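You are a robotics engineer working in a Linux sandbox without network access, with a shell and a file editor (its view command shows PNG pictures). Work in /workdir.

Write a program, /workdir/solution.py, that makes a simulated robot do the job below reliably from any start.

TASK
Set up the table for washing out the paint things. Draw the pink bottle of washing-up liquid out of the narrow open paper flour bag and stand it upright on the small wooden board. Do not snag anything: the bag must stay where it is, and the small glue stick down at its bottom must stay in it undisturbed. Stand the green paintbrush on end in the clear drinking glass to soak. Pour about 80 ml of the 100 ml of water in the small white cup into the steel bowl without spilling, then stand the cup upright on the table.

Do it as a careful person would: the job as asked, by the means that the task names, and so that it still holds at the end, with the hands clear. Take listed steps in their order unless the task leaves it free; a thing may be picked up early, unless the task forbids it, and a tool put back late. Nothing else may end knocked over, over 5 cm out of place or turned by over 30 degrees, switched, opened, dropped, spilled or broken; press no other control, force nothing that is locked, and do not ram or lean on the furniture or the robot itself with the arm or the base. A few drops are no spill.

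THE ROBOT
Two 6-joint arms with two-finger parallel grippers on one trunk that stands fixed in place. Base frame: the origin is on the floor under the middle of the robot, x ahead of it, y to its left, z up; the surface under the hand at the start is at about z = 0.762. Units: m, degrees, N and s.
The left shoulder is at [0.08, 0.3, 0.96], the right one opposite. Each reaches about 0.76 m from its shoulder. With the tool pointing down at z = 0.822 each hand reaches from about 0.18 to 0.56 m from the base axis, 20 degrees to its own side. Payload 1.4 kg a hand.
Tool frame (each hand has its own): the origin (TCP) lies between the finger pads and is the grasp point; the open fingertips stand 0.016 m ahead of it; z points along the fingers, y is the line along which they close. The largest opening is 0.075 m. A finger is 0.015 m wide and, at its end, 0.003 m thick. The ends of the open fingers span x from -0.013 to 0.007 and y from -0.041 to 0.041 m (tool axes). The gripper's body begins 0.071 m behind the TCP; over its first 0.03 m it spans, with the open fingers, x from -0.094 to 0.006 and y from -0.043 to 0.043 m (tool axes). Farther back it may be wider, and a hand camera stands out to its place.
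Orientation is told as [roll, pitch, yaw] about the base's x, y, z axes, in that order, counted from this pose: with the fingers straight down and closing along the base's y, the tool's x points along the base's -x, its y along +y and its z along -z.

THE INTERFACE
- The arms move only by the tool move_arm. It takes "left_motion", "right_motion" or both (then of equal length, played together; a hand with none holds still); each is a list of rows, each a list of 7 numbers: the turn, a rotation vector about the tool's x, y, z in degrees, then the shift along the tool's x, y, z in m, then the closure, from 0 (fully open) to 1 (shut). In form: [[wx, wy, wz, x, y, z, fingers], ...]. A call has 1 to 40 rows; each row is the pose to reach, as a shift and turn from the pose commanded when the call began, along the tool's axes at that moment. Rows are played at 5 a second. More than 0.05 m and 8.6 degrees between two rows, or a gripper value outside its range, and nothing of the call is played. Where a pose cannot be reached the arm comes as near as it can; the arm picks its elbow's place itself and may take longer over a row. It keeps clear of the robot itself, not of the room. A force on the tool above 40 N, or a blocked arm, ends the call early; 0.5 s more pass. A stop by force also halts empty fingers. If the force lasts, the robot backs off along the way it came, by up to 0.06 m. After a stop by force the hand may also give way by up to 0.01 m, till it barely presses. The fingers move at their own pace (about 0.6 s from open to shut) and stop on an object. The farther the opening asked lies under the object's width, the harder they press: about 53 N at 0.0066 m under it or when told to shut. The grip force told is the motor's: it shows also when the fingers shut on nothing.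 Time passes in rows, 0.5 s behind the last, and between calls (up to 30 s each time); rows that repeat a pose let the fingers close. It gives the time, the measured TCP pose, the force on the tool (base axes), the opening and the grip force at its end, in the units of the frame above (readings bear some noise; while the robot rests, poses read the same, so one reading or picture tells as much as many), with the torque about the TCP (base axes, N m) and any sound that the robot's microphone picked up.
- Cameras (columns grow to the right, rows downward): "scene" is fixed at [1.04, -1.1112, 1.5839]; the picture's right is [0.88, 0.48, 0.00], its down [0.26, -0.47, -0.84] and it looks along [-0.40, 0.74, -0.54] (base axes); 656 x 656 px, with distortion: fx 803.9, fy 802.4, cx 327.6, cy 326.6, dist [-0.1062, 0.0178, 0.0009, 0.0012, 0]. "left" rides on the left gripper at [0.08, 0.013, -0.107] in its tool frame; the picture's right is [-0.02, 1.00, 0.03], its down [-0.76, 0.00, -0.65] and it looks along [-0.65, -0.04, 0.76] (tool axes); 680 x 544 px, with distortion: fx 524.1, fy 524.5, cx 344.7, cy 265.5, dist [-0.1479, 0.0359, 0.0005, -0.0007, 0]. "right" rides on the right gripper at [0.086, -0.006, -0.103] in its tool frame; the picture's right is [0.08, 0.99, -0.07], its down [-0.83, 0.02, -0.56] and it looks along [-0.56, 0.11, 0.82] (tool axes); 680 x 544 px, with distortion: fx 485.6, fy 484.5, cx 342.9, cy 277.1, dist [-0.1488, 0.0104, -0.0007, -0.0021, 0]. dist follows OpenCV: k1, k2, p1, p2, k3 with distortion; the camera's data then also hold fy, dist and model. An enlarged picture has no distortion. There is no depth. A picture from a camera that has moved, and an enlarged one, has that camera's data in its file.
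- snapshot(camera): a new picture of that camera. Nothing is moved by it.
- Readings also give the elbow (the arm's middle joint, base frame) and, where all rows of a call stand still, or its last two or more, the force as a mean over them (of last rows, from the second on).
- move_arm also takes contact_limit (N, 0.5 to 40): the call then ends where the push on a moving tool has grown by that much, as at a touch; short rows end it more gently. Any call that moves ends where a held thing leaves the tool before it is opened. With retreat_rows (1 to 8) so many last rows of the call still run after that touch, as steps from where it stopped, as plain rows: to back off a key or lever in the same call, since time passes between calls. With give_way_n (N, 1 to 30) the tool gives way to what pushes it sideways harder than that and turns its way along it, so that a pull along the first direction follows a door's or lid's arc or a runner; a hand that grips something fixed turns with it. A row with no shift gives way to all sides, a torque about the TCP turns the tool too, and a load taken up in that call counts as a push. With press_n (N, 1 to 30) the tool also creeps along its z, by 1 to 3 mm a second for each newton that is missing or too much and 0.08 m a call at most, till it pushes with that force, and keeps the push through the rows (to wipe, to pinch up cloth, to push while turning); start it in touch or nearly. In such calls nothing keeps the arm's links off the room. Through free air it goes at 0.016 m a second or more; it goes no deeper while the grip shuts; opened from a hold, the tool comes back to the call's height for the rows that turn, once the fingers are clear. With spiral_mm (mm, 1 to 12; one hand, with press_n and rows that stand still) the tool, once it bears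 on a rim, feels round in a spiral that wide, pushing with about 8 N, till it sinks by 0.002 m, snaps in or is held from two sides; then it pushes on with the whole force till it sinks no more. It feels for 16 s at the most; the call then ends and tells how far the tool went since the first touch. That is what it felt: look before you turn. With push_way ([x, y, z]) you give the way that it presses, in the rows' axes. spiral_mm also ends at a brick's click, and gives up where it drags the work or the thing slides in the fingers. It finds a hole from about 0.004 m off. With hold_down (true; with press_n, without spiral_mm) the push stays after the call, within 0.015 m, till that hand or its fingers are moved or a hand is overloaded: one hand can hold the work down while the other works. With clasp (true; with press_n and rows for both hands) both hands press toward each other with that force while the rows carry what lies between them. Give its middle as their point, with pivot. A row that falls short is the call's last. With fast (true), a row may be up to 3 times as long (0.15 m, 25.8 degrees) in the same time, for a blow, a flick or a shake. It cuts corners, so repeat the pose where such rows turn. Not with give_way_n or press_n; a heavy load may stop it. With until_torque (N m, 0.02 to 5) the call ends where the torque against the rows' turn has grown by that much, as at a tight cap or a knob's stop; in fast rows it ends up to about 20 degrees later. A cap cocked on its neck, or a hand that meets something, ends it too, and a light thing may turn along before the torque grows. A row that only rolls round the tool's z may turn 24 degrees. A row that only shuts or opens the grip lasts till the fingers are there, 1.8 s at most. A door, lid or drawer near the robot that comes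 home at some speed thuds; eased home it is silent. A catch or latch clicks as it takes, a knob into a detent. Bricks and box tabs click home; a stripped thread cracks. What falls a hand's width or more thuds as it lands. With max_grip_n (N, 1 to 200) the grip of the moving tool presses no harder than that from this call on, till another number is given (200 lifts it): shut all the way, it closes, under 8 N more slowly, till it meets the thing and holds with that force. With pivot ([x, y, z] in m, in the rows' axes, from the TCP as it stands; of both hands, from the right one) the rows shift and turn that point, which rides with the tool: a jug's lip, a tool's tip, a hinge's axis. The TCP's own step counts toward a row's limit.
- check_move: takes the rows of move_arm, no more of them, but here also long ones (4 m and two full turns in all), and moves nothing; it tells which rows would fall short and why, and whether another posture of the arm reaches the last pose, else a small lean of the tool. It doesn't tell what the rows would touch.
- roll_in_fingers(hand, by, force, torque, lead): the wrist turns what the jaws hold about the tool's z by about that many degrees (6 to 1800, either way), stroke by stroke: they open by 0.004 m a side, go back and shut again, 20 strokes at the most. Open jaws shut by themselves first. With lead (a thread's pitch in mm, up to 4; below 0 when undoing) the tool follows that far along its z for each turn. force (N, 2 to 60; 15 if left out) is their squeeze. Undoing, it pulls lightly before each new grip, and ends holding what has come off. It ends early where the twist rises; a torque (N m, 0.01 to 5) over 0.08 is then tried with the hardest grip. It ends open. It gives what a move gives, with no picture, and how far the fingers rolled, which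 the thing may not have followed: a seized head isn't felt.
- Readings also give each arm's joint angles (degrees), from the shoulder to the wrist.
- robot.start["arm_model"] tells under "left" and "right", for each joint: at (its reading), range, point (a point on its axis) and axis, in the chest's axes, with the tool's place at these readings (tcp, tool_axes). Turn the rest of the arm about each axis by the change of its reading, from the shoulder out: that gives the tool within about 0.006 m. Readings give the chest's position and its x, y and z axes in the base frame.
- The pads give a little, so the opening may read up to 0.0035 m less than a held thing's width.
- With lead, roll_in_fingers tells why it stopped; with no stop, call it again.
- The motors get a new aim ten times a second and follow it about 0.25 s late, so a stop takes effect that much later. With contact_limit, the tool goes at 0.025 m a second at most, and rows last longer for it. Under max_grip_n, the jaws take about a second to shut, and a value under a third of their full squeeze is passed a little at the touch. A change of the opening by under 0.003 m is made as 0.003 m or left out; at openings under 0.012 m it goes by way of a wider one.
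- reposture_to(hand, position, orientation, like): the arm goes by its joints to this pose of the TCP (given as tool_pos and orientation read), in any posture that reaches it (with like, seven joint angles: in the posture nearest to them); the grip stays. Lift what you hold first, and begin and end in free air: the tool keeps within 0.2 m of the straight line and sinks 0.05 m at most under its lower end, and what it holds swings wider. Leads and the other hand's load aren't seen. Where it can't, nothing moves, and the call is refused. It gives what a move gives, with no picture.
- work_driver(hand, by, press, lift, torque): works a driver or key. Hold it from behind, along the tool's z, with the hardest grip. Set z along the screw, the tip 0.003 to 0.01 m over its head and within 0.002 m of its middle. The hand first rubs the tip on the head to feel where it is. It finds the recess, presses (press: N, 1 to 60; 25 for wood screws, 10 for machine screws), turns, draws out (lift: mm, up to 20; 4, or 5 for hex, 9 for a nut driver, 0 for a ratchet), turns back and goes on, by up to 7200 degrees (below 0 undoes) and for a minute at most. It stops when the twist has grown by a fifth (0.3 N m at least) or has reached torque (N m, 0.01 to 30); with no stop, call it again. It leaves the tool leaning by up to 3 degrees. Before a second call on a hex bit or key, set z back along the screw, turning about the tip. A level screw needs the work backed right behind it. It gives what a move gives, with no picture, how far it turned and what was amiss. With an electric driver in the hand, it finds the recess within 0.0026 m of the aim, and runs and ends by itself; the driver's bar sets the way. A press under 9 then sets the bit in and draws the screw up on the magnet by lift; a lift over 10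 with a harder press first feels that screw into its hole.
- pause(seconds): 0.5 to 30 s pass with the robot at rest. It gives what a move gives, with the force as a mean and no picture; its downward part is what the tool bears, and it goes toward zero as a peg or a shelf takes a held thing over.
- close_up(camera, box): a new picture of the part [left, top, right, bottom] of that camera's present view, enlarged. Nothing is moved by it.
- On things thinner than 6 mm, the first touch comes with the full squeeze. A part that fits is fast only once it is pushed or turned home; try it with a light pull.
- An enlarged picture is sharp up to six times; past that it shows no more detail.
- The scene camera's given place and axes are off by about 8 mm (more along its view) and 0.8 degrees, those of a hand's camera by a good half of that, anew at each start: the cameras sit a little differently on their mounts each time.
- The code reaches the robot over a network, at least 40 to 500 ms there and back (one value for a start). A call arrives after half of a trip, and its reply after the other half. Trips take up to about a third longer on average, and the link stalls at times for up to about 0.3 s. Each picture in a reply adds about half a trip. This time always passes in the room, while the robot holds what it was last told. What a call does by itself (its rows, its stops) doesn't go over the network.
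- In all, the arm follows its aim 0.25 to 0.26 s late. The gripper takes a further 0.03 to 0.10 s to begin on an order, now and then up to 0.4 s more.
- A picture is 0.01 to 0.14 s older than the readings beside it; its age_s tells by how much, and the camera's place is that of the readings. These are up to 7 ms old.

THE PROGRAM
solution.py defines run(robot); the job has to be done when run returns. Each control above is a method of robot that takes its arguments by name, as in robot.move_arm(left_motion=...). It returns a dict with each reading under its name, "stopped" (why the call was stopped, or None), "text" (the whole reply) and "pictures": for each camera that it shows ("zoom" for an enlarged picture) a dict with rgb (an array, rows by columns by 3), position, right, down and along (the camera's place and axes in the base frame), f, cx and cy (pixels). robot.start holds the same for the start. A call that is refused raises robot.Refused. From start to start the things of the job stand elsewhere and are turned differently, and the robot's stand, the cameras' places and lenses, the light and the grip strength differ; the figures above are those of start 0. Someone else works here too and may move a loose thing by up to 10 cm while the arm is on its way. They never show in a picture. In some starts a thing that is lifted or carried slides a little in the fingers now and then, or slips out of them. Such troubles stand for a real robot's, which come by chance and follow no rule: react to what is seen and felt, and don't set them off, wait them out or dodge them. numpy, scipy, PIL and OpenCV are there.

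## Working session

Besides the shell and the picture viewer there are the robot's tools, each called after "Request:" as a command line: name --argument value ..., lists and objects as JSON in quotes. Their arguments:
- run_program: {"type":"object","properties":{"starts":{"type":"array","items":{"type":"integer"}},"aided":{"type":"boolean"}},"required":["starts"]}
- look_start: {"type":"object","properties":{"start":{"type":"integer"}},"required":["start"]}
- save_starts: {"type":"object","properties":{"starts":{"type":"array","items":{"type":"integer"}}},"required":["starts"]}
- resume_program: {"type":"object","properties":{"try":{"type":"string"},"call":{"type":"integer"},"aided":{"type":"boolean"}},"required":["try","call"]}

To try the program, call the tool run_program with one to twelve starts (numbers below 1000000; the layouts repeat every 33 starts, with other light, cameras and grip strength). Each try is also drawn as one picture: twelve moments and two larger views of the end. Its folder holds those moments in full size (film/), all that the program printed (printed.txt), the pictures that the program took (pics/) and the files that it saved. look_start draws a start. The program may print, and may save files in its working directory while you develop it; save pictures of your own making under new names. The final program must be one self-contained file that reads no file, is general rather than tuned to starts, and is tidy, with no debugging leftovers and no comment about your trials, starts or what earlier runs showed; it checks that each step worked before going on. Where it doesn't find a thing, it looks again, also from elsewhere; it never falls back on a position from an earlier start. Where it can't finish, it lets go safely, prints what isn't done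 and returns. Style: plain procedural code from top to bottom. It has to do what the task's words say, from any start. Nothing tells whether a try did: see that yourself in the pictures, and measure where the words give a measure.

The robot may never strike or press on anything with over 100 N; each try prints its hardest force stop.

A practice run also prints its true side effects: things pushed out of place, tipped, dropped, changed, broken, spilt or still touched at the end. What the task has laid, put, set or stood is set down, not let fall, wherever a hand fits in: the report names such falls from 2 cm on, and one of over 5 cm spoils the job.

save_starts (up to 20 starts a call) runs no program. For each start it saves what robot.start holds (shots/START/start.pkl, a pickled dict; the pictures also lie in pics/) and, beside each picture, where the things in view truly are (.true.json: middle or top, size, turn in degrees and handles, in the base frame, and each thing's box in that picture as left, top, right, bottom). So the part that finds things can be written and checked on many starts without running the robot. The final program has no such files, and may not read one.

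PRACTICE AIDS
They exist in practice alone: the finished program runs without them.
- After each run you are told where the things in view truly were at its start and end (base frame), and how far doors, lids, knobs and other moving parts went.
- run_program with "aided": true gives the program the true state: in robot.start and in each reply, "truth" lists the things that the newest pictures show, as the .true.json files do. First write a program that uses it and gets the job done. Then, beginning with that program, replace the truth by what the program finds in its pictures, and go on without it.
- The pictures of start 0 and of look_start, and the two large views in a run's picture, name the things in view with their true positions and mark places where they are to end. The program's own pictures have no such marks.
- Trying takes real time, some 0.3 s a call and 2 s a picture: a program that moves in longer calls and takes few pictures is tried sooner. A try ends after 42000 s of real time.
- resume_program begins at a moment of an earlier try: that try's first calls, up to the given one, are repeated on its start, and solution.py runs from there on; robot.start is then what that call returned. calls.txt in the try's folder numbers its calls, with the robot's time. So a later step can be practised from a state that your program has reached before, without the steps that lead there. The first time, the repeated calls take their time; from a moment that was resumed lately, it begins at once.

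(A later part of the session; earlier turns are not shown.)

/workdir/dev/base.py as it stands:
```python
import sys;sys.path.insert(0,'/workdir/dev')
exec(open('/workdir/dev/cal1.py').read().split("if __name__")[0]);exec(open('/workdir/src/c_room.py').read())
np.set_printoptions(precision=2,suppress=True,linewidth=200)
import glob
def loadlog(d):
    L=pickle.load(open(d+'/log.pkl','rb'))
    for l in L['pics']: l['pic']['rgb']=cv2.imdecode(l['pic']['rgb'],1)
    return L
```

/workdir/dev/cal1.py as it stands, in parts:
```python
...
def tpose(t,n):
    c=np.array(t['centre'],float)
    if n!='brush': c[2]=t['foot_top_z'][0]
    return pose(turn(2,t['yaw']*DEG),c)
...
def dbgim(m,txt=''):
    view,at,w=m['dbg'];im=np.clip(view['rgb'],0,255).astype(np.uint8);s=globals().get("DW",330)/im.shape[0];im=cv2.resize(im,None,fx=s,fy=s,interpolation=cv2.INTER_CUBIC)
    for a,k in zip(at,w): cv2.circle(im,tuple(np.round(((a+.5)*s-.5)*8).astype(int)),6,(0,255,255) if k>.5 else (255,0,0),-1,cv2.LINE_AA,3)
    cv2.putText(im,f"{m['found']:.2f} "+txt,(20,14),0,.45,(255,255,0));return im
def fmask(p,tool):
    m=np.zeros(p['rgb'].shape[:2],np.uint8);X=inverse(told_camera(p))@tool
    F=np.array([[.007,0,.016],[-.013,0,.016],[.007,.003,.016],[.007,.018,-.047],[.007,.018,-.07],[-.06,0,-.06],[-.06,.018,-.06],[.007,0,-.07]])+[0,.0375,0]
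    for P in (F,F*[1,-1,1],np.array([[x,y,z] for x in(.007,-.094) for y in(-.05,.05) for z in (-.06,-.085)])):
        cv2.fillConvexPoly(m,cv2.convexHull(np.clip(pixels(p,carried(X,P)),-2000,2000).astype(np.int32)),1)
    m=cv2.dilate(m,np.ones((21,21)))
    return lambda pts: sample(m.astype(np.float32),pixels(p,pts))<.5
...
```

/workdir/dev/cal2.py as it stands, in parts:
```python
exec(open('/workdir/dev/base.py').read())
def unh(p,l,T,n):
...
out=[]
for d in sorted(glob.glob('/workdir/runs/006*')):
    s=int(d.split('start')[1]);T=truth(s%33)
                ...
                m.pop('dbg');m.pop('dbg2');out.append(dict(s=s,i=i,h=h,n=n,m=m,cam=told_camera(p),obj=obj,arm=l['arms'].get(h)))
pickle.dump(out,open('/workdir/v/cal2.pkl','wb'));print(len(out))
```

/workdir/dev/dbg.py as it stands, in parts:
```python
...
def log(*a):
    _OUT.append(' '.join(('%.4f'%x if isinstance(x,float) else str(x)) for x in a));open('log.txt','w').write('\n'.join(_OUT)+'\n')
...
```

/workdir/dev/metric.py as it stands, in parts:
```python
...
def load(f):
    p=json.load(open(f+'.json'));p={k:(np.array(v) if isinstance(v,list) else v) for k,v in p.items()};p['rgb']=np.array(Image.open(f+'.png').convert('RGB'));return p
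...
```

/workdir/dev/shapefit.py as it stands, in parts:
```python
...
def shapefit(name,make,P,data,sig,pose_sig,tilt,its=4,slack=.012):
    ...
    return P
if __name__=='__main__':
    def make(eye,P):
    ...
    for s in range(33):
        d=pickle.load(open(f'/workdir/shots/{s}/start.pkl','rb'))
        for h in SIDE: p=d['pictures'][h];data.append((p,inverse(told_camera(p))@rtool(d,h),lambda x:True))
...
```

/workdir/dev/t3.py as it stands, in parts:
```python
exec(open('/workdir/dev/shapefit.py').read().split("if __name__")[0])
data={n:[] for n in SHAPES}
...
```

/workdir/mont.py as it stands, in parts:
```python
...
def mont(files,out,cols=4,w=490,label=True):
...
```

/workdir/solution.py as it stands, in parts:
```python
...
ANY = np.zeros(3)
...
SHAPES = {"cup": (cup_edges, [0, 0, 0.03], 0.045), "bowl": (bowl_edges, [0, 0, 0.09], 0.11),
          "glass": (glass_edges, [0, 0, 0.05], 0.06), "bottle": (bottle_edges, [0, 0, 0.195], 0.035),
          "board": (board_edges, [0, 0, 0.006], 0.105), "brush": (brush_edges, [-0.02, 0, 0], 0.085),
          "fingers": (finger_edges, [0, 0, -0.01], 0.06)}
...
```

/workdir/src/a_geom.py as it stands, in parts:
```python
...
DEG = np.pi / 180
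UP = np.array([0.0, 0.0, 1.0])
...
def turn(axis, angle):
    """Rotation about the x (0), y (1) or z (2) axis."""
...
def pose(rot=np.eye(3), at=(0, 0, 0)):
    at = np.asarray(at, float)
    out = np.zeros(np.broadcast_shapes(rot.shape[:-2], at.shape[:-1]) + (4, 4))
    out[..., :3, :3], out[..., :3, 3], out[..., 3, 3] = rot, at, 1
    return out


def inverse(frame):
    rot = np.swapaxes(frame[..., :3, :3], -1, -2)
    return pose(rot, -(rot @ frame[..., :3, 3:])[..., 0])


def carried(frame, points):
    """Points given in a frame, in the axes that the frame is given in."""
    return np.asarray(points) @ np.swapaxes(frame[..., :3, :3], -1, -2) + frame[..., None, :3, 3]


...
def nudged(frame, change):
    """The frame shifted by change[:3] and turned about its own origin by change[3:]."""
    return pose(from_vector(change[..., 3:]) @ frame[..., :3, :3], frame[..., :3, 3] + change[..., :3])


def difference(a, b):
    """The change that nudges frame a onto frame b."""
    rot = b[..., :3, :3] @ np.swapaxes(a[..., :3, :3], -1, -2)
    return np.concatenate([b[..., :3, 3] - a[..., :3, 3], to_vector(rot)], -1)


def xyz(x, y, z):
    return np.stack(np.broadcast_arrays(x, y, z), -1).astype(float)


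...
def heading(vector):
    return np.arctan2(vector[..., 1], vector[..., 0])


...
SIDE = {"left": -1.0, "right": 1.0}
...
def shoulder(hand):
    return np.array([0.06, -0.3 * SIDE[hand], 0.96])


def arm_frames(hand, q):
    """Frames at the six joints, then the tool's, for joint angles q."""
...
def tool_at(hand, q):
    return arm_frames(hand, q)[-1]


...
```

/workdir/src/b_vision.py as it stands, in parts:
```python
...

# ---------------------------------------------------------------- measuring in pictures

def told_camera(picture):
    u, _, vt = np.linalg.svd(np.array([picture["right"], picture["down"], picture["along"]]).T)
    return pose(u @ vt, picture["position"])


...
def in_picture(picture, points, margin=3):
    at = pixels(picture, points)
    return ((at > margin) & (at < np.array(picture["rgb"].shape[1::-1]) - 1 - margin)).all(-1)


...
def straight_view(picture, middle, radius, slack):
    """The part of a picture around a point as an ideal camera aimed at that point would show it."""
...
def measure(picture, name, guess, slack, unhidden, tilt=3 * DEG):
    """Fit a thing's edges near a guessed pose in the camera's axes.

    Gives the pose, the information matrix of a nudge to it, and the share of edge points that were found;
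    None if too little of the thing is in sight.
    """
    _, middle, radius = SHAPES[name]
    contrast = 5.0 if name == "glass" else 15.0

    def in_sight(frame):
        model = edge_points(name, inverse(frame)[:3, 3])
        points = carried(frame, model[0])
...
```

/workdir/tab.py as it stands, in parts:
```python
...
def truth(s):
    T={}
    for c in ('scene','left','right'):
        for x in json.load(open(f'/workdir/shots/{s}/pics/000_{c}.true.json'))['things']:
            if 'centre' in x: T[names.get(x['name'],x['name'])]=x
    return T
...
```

```bash
cd /workdir && cat > dev/cal3.py <<'E'
exec(open('/workdir/dev/base.py').read())
from scipy.optimize import minimize
D=pickle.load(open('/workdir/v/cal2.pkl','rb'))
def grav(h,q):
    fr=arm_frames(h,q);sg=[SIDE[h],1,1,1,SIDE[h],SIDE[h]];ax=[2,1,1,1,0,2];t=np.zeros(6)
    for k,(m,c) in {1:(1.47,[0,0,.13]),2:(.98,[-.02,0,.12]),3:(.47,[-.04,0,.06]),4:(.4,[0,0,.03]),6:(.7,[-.03,0,-.09])}.items():
        p=carried(fr[k],[c])[0]
        for j in range(min(k+1,6)): t[j]+=-sg[j]*np.cross(fr[j][:3,ax[j]],p-fr[j][:3,3])[2]*m*9.81
    return t
def feats(d):
    a=d['arm'];q=a['read'];g=grav(d['h'],q)
    return dict(off=np.ones(6),grav=g,gsign=np.tanh(g/[1,.5,.5,.1,.1,.03]),way=a['way'],s1=np.sin(q),c1=np.cos(q),s2=np.sin(2*q),c2=np.cos(2*q))
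FN=list(feats(D[0]))
def predict(d,x):
    h=d['h'];a=d['arm'];mount=inverse(a['told'])@d['cam']
    T=tool_at(h,a['read']+x[:6])@inverse(tool_at(h,a['read']))@a['told'];S=pose(at=shoulder(h))
    T=nudged(S,x[6:12])@inverse(S)@T@nudged(np.eye(4),x[18:24]);M=nudged(mount,x[12:18])
    P=(inverse(M) if d['n']=='fingers' else inverse(T@M)@d['obj'])@pose(at=SHAPES[d['n']][1])
    return P
groups={}
for d in D:
    if d['h']!='scene' and d['m']['found']>.6: groups.setdefault((d['s'],d['h']),[]).append(d)
NS=list(SHAPES)
names=[f'{f[0] if f[0] in "sc" else f}{k}'.replace('c','s') +(f[1] if f[0] in 'sc' else '') for f in FN for k in range(6)]+['basep']*3+['baser']*3+['mountp']*3+['mountr']*3+['toolp']*3+['toolr']*3+['sc_'+n for n in NS]
G=[]
for key,ds in groups.items():
    f=[d for d in ds if d['n']=='fingers'];ds=[d for d in ds if d['n']!='fingers']+sorted(f,key=lambda d:-d['m']['found'])[:3]
    pics=sorted({d['i'] for d in ds});nm=names+[f'white{k}' for p in pics for k in range(6)]
    sig=np.array([{'off':.03,'gra':.003,'bas':.002,'mou':.006,'too':.002,'sc_':.01}.get(n[:3],.003) for n in nm]);th=np.zeros(len(nm));wt=np.ones(len(ds))
    for it in range(6):
        A=[];b=[];chi=[]
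        for j,d in enumerate(ds):
            F=feats(d);B=np.zeros((24,len(nm)))
            for i,fn in enumerate(FN): B[:6,6*i:6*i+6]=np.diag(F[fn])
            o=6*len(FN);B[6:,o:o+18]=np.eye(18);o2=len(names)+6*pics.index(d['i']);B[:6,o2:o2+6]=np.eye(6)
            x=B@th;P=predict(d,x);J=np.array([difference(P,predict(d,x+1e-5*e)) for e in np.eye(24)]).T/1e-5@B
            Z=d['m']['pose']@pose(at=SHAPES[d['n']][1]);r=difference(P,Z)
            k=o+18+NS.index(d['n']);J[:3,k]=P[:3,3];r[:3]-=P[:3,3]*th[k]
            L=d['m']['information']*4;L=L@np.linalg.inv(np.eye(6)+np.diag(np.repeat([.0005,.7*DEG],3)**2)@L);e,V=np.linalg.eigh((L+L.T)/2);W=np.sqrt(np.maximum(e,0))[:,None]*V.T
            c=((W@r)**2).sum();chi.append(c)
            if it>1: W=W/np.sqrt(1+(c/25)**2)
            A.append(W@J);b.append(W@(r+J@th))
        A=np.vstack(A);b=np.concatenate(b);th=np.linalg.solve(A.T@A+np.diag(sig**-2),A.T@b)
    G.append((A,b,nm,key));print(key,len(ds),'chi',np.median(chi).round(1),[(d['n'],d['i'],int(c)) for d,c in zip(ds,chi) if c>30])
U=list(dict.fromkeys(n for g in G for n in g[2]))
def nll(p):
    tot=0;gr=np.zeros(len(p))
    for A,b,nm,_ in G:
        ix=np.array([U.index(n) for n in nm]);v=np.exp(2*p[ix]);K=(A*v)@A.T+np.exp(2*p[-1])*np.eye(len(b));Ki=np.linalg.inv(K);al=Ki@b
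        tot+=.5*b@al+.5*np.linalg.slogdet(K)[1];M=Ki-np.outer(al,al);np.add.at(gr,ix,v*((M@A)*A).sum(0));gr[-1]+=np.exp(2*p[-1])*np.trace(M)
    return tot,gr
r=minimize(nll,np.r_[np.full(len(U),np.log(.005)),0],jac=True,method='L-BFGS-B',bounds=[(-10,1)]*(len(U)+1))
print(r.fun,np.exp(r.x[-1]));print({n:round(float(np.exp(v)/(1e-3 if n[-1]=='p' or n[:3]=='sc_' else DEG)),2) for n,v in zip(U,r.x)})
TH=[]
for A,b,nm,key in G:
    v=np.exp(2*r.x[[U.index(n) for n in nm]]);TH.append(np.linalg.solve(A.T@A+np.diag(np.exp(2*r.x[-1])/v),A.T@b)[:len(names)])
TH=np.array(TH)
for i,f in enumerate(FN[:4]): print(f);print(TH[:,6*i:6*i+6].T/DEG)
print(NS);print(TH[:,-7:].T*100)
E
time python3 dev/cal3.py
```

```text
(0, 'left') 41 chi 1.3 [('bowl', 3, 197)]
(0, 'right') 36 chi 2.2 [('bowl', 23, 66), ('glass', 25, 154), ('bowl', 26, 36)]
(10, 'left') 30 chi 1.7 [('bowl', 6, 35)]
(10, 'right') 31 chi 1.6 []
(16, 'left') 43 chi 1.9 []
(16, 'right') 36 chi 2.1 [('glass', 25, 68)]
(2, 'left') 36 chi 1.3 [('glass', 4, 112)]
(2, 'right') 33 chi 1.9 [('glass', 14, 30)]
(5, 'left') 31 chi 3.1 []
(5, 'right') 31 chi 0.8 []
(6, 'left') 33 chi 0.8 [('bowl', 4, 41)]
(6, 'right') 29 chi 1.5 [('bowl', 15, 129), ('bowl', 22, 110), ('bowl', 23, 47)]
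1794.80225919801 0.8178922450429867
{'off0': 0.02, 'off1': 0.11, 'off2': 0.26, 'off3': 1.59, 'off4': 1.63, 'off5': 2.4, 'grav0': 0.29, 'grav1': 0.05, 'grav2': 0.0, 'grav3': 0.35, 'grav4': 0.28, 'grav5': 0.01, 'gsign0': 0.29, 'gsign1': 0.11, 'gsign2': 0.26, 'gsign3': 0.16, 'gsign4': 0.19, 'gsign5': 0.0, 'way0': 0.12, 'way1': 0.0, 'way2': 0.0, 'way3': 0.02, 'way4': 0.04, 'way5': 0.0, 's01': 0.09, 's11': 0.0, 's21': 0.0, 's31': 0.01, 's41': 0.0, 's51': 0.0, 's02': 0.0, 's12': 0.0, 's22': 0.0, 's32': 0.0, 's42': 0.0, 's52': 0.07, 'basep': 3.72, 'baser': 0.55, 'mountp': 4.23, 'mountr': 0.01, 'toolp': 0.05, 'toolr': 0.29, 'sc_cup': 0.6, 'sc_bowl': 7.7, 'sc_glass': 11.02, 'sc_bottle': 14.42, 'sc_board': 6.77, 'sc_brush': 12.67, 'sc_fingers': 15.68, 'white0': 0.08, 'white1': 0.06, 'white2': 0.0, 'white3': 0.07, 'white4': 0.09, 'white5': 0.0}
off
[[-0.    0.    0.    0.    0.    0.    0.   -0.    0.   -0.   -0.    0.  ]
 [-0.01  0.08  0.01  0.03 -0.01  0.02  0.01  0.04 -0.08 -0.02  0.02 -0.  ]
 [ 0.06  0.02  0.26  0.2  -0.02 -0.15  0.07  0.34  0.03  0.24  0.14 -0.03]
 [ 2.41  1.11 -2.05 -1.35  0.22 -0.35 -0.3  -1.35  0.19 -0.94 -2.68 -2.57]
 [-1.42  1.9   1.37  1.49  0.69  0.59  0.56 -2.15  3.82 -0.92 -0.96  0.52]
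 [-1.12 -3.89  3.77 -1.86  4.04  0.46 -0.63 -2.61 -2.28  1.02  2.    0.03]]
grav
[[ 0.    0.    0.    0.    0.    0.    0.    0.    0.    0.    0.    0.  ]
 [ 0.05  0.08  0.06  0.06  0.05  0.03  0.04  0.05  0.04  0.03  0.04  0.06]
 [ 0.   -0.    0.    0.    0.    0.   -0.    0.    0.   -0.    0.    0.  ]
 [ 0.4   0.59  0.18  0.41  0.28  0.29  0.23  0.14  0.24  0.23  0.23  0.46]
 [ 0.28 -0.11  0.08  0.28  0.06 -0.09  0.27  0.05  0.14  0.22  0.1   0.2 ]
 [-0.   -0.   -0.    0.    0.    0.   -0.    0.    0.    0.    0.   -0.  ]]
gsign
[[ 0.    0.    0.    0.    0.    0.    0.    0.    0.    0.    0.    0.  ]
 [-0.01  0.08  0.01  0.03 -0.01  0.02  0.01  0.04 -0.08 -0.02  0.02 -0.  ]
 [ 0.06  0.02  0.26  0.2  -0.02 -0.15  0.07  0.34  0.03  0.24  0.14 -0.03]
 [ 0.03  0.01  0.23 -0.    0.1   0.    0.2   0.12 -0.1   0.15  0.11 -0.03]
 [ 0.15  0.21  0.16  0.19  0.26  0.15  0.11  0.06  0.13  0.22  0.14  0.2 ]
 [-0.   -0.   -0.    0.    0.   -0.   -0.    0.    0.   -0.    0.   -0.  ]]
way
[[-0.06 -0.19 -0.14 -0.1  -0.14 -0.05 -0.13 -0.13 -0.12 -0.08 -0.12 -0.03]
 [-0.   -0.   -0.   -0.   -0.   -0.   -0.    0.   -0.    0.   -0.   -0.  ]
 [ 0.    0.   -0.    0.    0.   -0.    0.    0.    0.   -0.   -0.    0.  ]
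 [-0.02 -0.01  0.    0.   -0.    0.02 -0.   -0.    0.   -0.01 -0.   -0.01]
 [-0.01 -0.03 -0.02  0.   -0.04 -0.04 -0.03 -0.03 -0.04  0.01 -0.   -0.01]
 [ 0.    0.    0.   -0.   -0.   -0.    0.   -0.    0.    0.    0.    0.  ]]
['cup', 'bowl', 'glass', 'bottle', 'board', 'brush', 'fingers']
[[-0.01  0.   -0.01 -0.03 -0.   -0.02 -0.01 -0.04  0.04  0.03  0.03  0.01]
 [ 0.25  0.84  0.17  0.41  0.6   0.77  0.75  0.99  1.63 -0.45  0.26  0.61]
 [-0.81 -0.95 -1.44 -1.   -0.75 -1.44 -1.32 -0.   -1.17 -0.99 -1.52 -0.81]
 [-1.36 -0.46 -1.63 -1.57 -1.59 -0.37 -1.51 -1.11 -1.7  -1.69 -1.48 -1.37]
 [-0.09  1.75  0.04  0.64  0.   -0.07 -0.08  0.27  0.31  0.06  0.15  0.11]
 [ 1.53  0.97  1.77  0.45  1.26  1.69  0.89  1.04  0.79  1.31  1.03  1.18]
 [ 0.31 -0.29 -1.9  -1.78 -1.35 -1.33 -1.57 -1.38 -1.75 -2.27 -1.6  -0.92]]
real	0m33.334s
user	0m59.256s
sys	0m0.510s
```

```bash
cd /workdir && cat >> dev/cal3.py <<'E'
o=6*len(FN);print('base');print(TH[:,o:o+3].T*1000);print(TH[:,o+3:o+6].T/DEG);print('mount');print(TH[:,o+6:o+9].T*1000);print('toolr');print(TH[:,o+15:o+18].T/DEG)
E
python3 dev/cal3.py | sed -n '/^base/,$p'
```

```text
base
[[  8.65   4.91  -6.4   -2.6   -0.96  -3.58  -0.7   -1.97   0.97  -1.1   -9.74 -10.41]
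 [  1.72   4.52   0.61   2.22   0.36   0.93  -1.46  -2.73  -3.49  -0.52   0.92   0.29]
 [ -4.18  -0.27   0.84  -0.02  -1.34  -2.49  -1.75   1.24  -4.16   1.23   1.1    1.58]]
[[-0.22  0.02  0.13  0.17  0.06 -0.08 -0.04 -0.22  0.11 -0.31  0.22 -0.04]
 [-0.75 -0.69 -0.88 -0.99 -0.7  -0.54 -0.81 -0.85 -0.92 -0.63 -0.66 -0.53]
 [ 0.46  0.35 -0.4   0.54 -0.23  0.03 -0.15 -0.41 -1.37 -0.18  0.32  0.02]]
mount
[[ 1.72  5.99  0.31  5.33  0.19  2.37 -0.62  4.15  4.14 -5.65  5.49  4.12]
 [ 4.57 -1.89  3.74 -0.65  0.63  0.89  7.32  6.81 -1.74  1.67 -3.46 -2.18]
 [-3.65 -7.7   6.64 -4.89 -4.56 -1.31  1.9   6.54  0.54  6.16 -1.72 -6.3 ]]
toolr
[[ 0.13  0.09  0.4   0.29  0.11  0.42 -0.38  0.08  0.08 -0.56  0.22  0.23]
 [-0.21 -0.39  0.08  0.12 -0.5   0.08  0.24  0.35  0.39 -0.31 -0.11 -0.1 ]
 [-0.08 -0.15 -0.22 -0.03 -0.08  0.12 -0.21  0.26  0.1   0.03 -0.1   0.07]]
```

```bash
cd /workdir && cat >> dev/cal3.py <<'E'
print('SHARED')
keep=[i for i,n in enumerate(names) if n in('off1','off2','grav1','grav2','grav3','grav4','gsign3','gsign4','gsign5','way0','way5','basep','baser') or n[:3]=='sc_']
G0=list(G);p=r.x
for it in range(3):
    H=np.eye(len(keep))/.02**2;g=np.zeros(len(keep))
    for A,b,nm,key in G0:
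        v=np.exp(2*p[[U.index(n) for n in nm]]);Ki=np.linalg.inv((A*v)@A.T+np.exp(2*p[-1])*np.eye(len(b)));B=A[:,keep];H+=B.T@Ki@B;g+=B.T@Ki@b
    mu=np.linalg.solve(H,g);sd=np.sqrt(np.diag(np.linalg.inv(H)))
    G=[(A,b-A[:,keep]@mu,nm,key) for A,b,nm,key in G0]
    r=minimize(nll,np.maximum(p,-7),jac=True,method='L-BFGS-B',bounds=[(-10,1)]*(len(U)+1));p=r.x
un=lambda n:(1e-3 if n[-1]=='p' or n[:3]=='sc_' else DEG)
print([(names[i],round(float(m/un(names[i])),2),round(float(s/un(names[i])),2)) for i,m,s in zip(keep,mu,sd)])
print(r.fun,np.exp(r.x[-1]));print({n:round(float(np.exp(v)/un(n)),2) for n,v in zip(U,r.x)})
E
python3 dev/cal3.py | sed -n '/^SHARED/,$p'
```

```text
SHARED
[('off1', 0.11, 0.12), ('off2', 0.11, 0.12), ('grav1', 0.05, 0.0), ('grav2', 0.02, 0.01), ('grav3', 0.33, 0.03), ('grav4', 0.29, 0.1), ('gsign3', 0.13, 0.03), ('gsign4', 0.17, 0.03), ('gsign5', -0.01, 0.02), ('way0', -0.11, 0.01), ('way5', 0.01, 0.01), ('basep', -1.86, 1.07), ('basep', 0.22, 1.06), ('basep', -0.78, 1.08), ('baser', -0.02, 0.03), ('baser', -0.89, 0.04), ('baser', -0.09, 0.15), ('sc_cup', -0.27, 0.52), ('sc_bowl', 6.05, 1.39), ('sc_glass', -10.18, 1.16), ('sc_bottle', -13.9, 1.28), ('sc_board', 3.56, 2.1), ('sc_brush', 12.43, 0.92), ('sc_fingers', -13.88, 1.63)]
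1625.5474442329487 0.8268342274542626
{'off0': 0.51, 'off1': 0.19, 'off2': 0.19, 'off3': 1.64, 'off4': 1.65, 'off5': 2.39, 'grav0': 0.29, 'grav1': 0.01, 'grav2': 0.0, 'grav3': 0.05, 'grav4': 0.1, 'grav5': 0.01, 'gsign0': 0.29, 'gsign1': 0.19, 'gsign2': 0.19, 'gsign3': 0.0, 'gsign4': 0.0, 'gsign5': 0.0, 'way0': 0.02, 'way1': 0.0, 'way2': 0.0, 'way3': 0.02, 'way4': 0.02, 'way5': 0.0, 's01': 0.1, 's11': 0.0, 's21': 0.0, 's31': 0.0, 's41': 0.01, 's51': 0.0, 's02': 0.0, 's12': 0.0, 's22': 0.0, 's32': 0.0, 's42': 0.0, 's52': 0.04, 'basep': 3.62, 'baser': 0.08, 'mountp': 4.42, 'mountr': 0.0, 'toolp': 0.05, 'toolr': 0.3, 'sc_cup': 1.14, 'sc_bowl': 4.5, 'sc_glass': 3.73, 'sc_bottle': 2.35, 'sc_board': 5.82, 'sc_brush': 1.62, 'sc_fingers': 2.27, 'white0': 0.09, 'white1': 0.05, 'white2': 0.0, 'white3': 0.06, 'white4': 0.06, 'white5': 0.0}
```

```bash
cd /workdir
cat > dev/t4.py <<'E'
exec(open('/workdir/dev/base.py').read())
ims=[]
for d in sorted(glob.glob('/workdir/runs/006*')):
    s=int(d.split('start')[1]);T=truth(s%33);B=tpose(T['bag'],'bag')
    for i,l in enumerate(loadlog(d)['pics'][:-1]):
        p=l['pic'];g=inverse(told_camera(p))@B;eye=inverse(g)[:3,3]
        c=carried(g,[[x,y,z] for x in(-.06,.06) for y in(-.04,.04) for z in (0.02,.19)])
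        ok=in_picture(p,c)&fmask(p,l['arms'][l['cam']]['told'])(c)
        if ok.sum()>=7:
            v=straight_view(p,carried(g,[[0,0,.11]])[0],.1,.02);im=cv2.resize(v['rgb'].astype(np.uint8),(320,320));up=v['axes'].T@g[:3,2]
            im=cv2.warpAffine(im,cv2.getRotationMatrix2D((160,160),np.arctan2(up[0],-up[1])/DEG,1),(320,320))
            cv2.putText(im,f'{s} {i} az{heading(eye)/DEG:.0f} z{eye[2]:.2f}',(20,14),0,.45,(255,255,0));ims.append(im)
print(len(ims));mont(ims[:20],'v/m.jpg',5,320)
for s in range(33):
    p=pickle.load(open(f'shots/{s}/start.pkl','rb'))['pictures']['scene'];print(s,np.array(p['position']),int(p['f']),end='; ')
E
python3 dev/t4.py
```

```text
31
0 [ 1.04 -1.11  1.58] 803; 1 [ 0.01 -1.34  1.97] 737; 2 [ 0.7  -0.62  1.6 ] 591; 3 [ 0.24 -1.11  1.69] 515; 4 [ 1.02 -0.43  1.67] 455; 5 [0.8  0.47 1.7 ] 563; 6 [ 0.73 -0.68  1.63] 556; 7 [ 1.15 -0.21  1.68] 615; 8 [ 1.06 -0.79  1.99] 656; 9 [0.85 0.57 1.74] 630; 10 [ 1.25 -1.2   1.97] 812; 11 [ 0.58 -1.06  1.72] 719; 12 [-0.21 -0.93  1.48] 601; 13 [1.4  0.45 1.75] 787; 14 [0.82 0.49 1.66] 532; 15 [ 1.46 -0.79  1.61] 803; 16 [0.89 0.5  1.74] 539; 17 [0.84 0.64 1.63] 594; 18 [ 1.3  -1.06  2.05] 812; 19 [ 0.68 -0.76  1.73] 516; 20 [ 0.96 -0.75  1.53] 542; 21 [ 0.48 -0.91  1.5 ] 537; 22 [ 1.92 -0.33  1.9 ] 803; 23 [ 1.27 -0.42  1.46] 644; 24 [ 1.1  -0.59  1.54] 577; 25 [0.12 0.74 2.  ] 730; 26 [ 0.62 -0.7   1.64] 516; 27 [ 0.91 -0.6   1.61] 530; 28 [ 0.65 -0.94  1.49] 525; 29 [ 1.28 -0.46  1.59] 581; 30 [0.81 0.63 1.61] 565; 31 [ 0.45 -0.68  1.48] 530; 32 [ 0.32 -0.79  1.73] 540; 
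```

View /workdir/v/m.jpg

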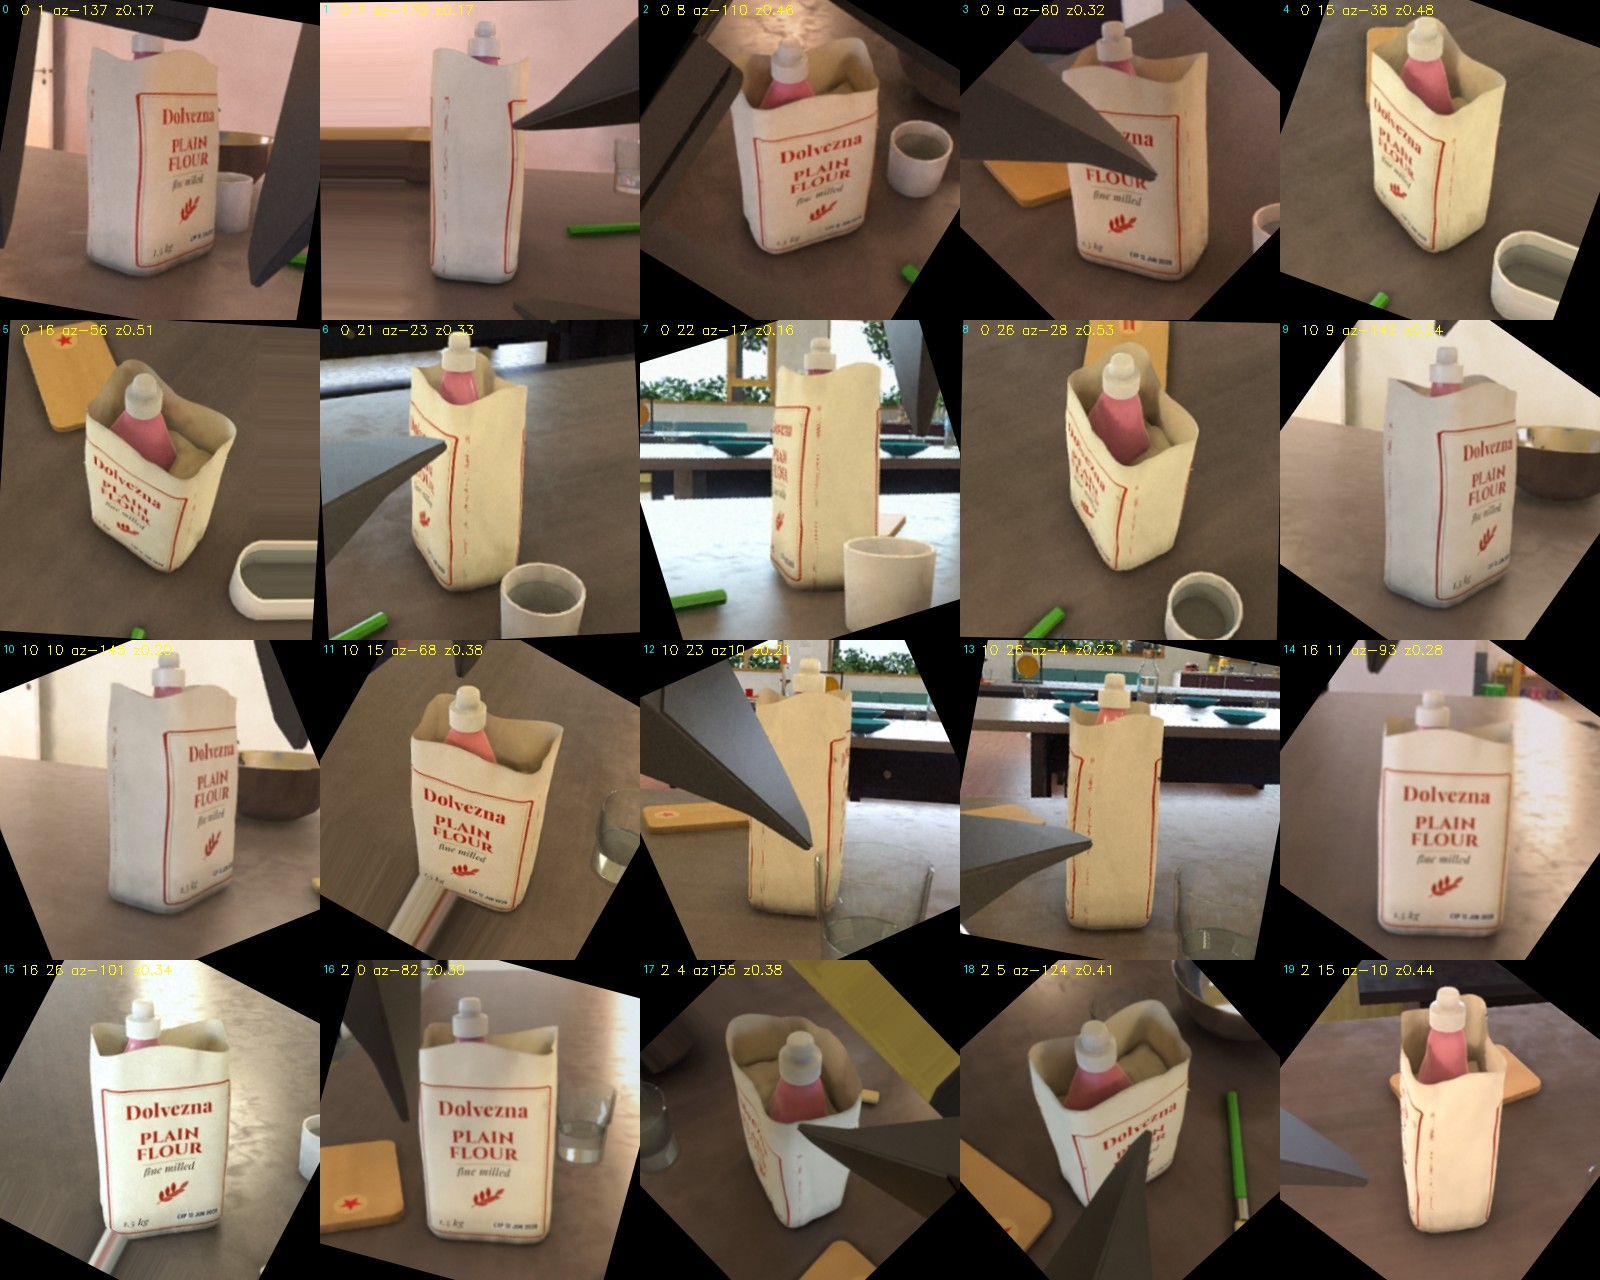

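```bash
cd /workdir && cat > dev/t5.py <<'E'
exec(open('/workdir/dev/shapefit.py').read().split("if __name__")[0])
def rounded(half,corner):
    angle=np.concatenate([np.linspace(k,k+1,5) for k in range(4)]+[[0.0]])*np.pi/2
    signs=np.repeat([[1,1,0],[-1,1,0],[-1,-1,0],[1,-1,0],[1,1,0]],[5,5,5,5,1],axis=0);outward=xyz(np.cos(angle),np.sin(angle),0)
    return signs*(np.r_[half,0]-corner)+corner*outward,outward
RIM=np.array([[1,0],[1,.7],[.8,1],[.4,1],[0,1],[-.4,1],[-.8,1],[-1,.7],[-1,0],[-1,-.7],[-.8,-1],[-.4,-1],[0,-1],[.4,-1],[.8,-1],[1,-.7]])
def bag(eye,P):
    ring,out=rounded(P[:2],.012);b=heading((ring-eye)@turn(2,heading(-eye)));top=rounded(P[2:4],.012)[0]
    lines=[np.array([ring[k]+.025*UP,top[k]+.165*UP]) for k in (b.argmin(),b.argmax())]
    foot=rounded(P[4:6],.012)[0]+P[6]*UP;f=((eye-foot)*out).sum(1)>0
    lines+=[foot[k:k+2] for k in range(20) if f[k] and f[k+1]]
    rim=np.c_[RIM*P[7:9],P[9:]];lines.append(np.r_[rim,rim[:1]])
    return [(l,UP*.1,ANY) for l in lines]
P0=np.array([58,37,57,35,57,36,6,57,35]+[180]*16,float)
SHAPES['bag']=(lambda e:bag(e,P0/1000),[0,0,.1],.12);data=[]
for d in sorted(glob.glob('/workdir/runs/006*')):
    s=int(d.split('start')[1]);T=truth(s%33);B=tpose(T['bag'],'bag')
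    for i,l in enumerate(loadlog(d)['pics'][:-1]):
        p=l['pic'];g=inverse(told_camera(p))@B;f=fmask(p,l['arms'][l['cam']]['told'])
        c=carried(g,[[x,y,z] for x in(-.06,.06) for y in(-.04,.04) for z in (0.02,.19)])
        if (in_picture(p,c)&f(c)).sum()>=6:
            m=measure(p,'bag',g,.04,f)
            if m and m['found']>.4: data.append((p,m['pose'],f))
for s in range(33):
    T=truth(s)
    if 'bag' not in T: continue
    p=pickle.load(open(f'shots/{s}/start.pkl','rb'))['pictures']['scene'];m=measure(p,'bag',inverse(told_camera(p))@tpose(T['bag'],'bag'),.025,lambda x:True,tilt=DEG)
    if m and m['found']>.55: data.append((p,m['pose'],lambda x:True))
P=shapefit('bag',bag,P0,data,[2]*9+[6]*16,.02,2*DEG,7)
SHAPES['bag']=(lambda e:bag(e,P/1000),[0,0,.1],.12);DW=390
mont([dbgim(measure(p,'bag',g,.01,f)) for p,g,f in data[::len(data)//8][:8]],'v/m.jpg',4,390)
E
python3 dev/t5.py | tail -4
```

```text
bag 76 [0.69 0.75] [0.59 1.12 1.62] [6.9  3.2  7.73] [ 58.07  37.31  58.34  35.88  58.14  37.41   5.26  57.4   36.26 182.17 181.98 180.95 180.1  179.02 182.7  183.39 183.06 180.52 179.94 181.5  183.34 181.73 180.26 178.15 176.38]
bag 77 [0.69 0.76] [0.59 1.15 1.46] [6.8  3.23 7.78] [ 57.99  37.35  58.28  35.91  58.18  37.48   5.19  57.32  36.4  182.36 182.15 181.02 179.92 178.67 183.12 183.9  183.37 180.2  179.73 181.62 183.8  182.22 180.17 177.85 175.73]
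bag 76 [0.7  0.76] [0.51 1.01 1.44] [6.77 3.14 8.3 ] [ 57.9   37.41  58.16  36.    58.25  37.5    5.06  57.16  36.53 182.38 182.43 181.25 179.45 178.38 183.39 184.54 183.63 179.93 179.46 181.72 184.39 182.96 180.23 177.59 175.27]
bag 76 [0.71 0.76] [0.22 1.06 1.5 ] [7.07 3.16 8.53] [ 57.85  37.44  58.05  36.09  58.27  37.47   4.91  57.02  36.63 182.46 182.77 181.54 179.06 178.22 183.53 185.12 183.9  179.89 179.16 181.81 184.83 183.79 180.34 177.4  175.07]
```

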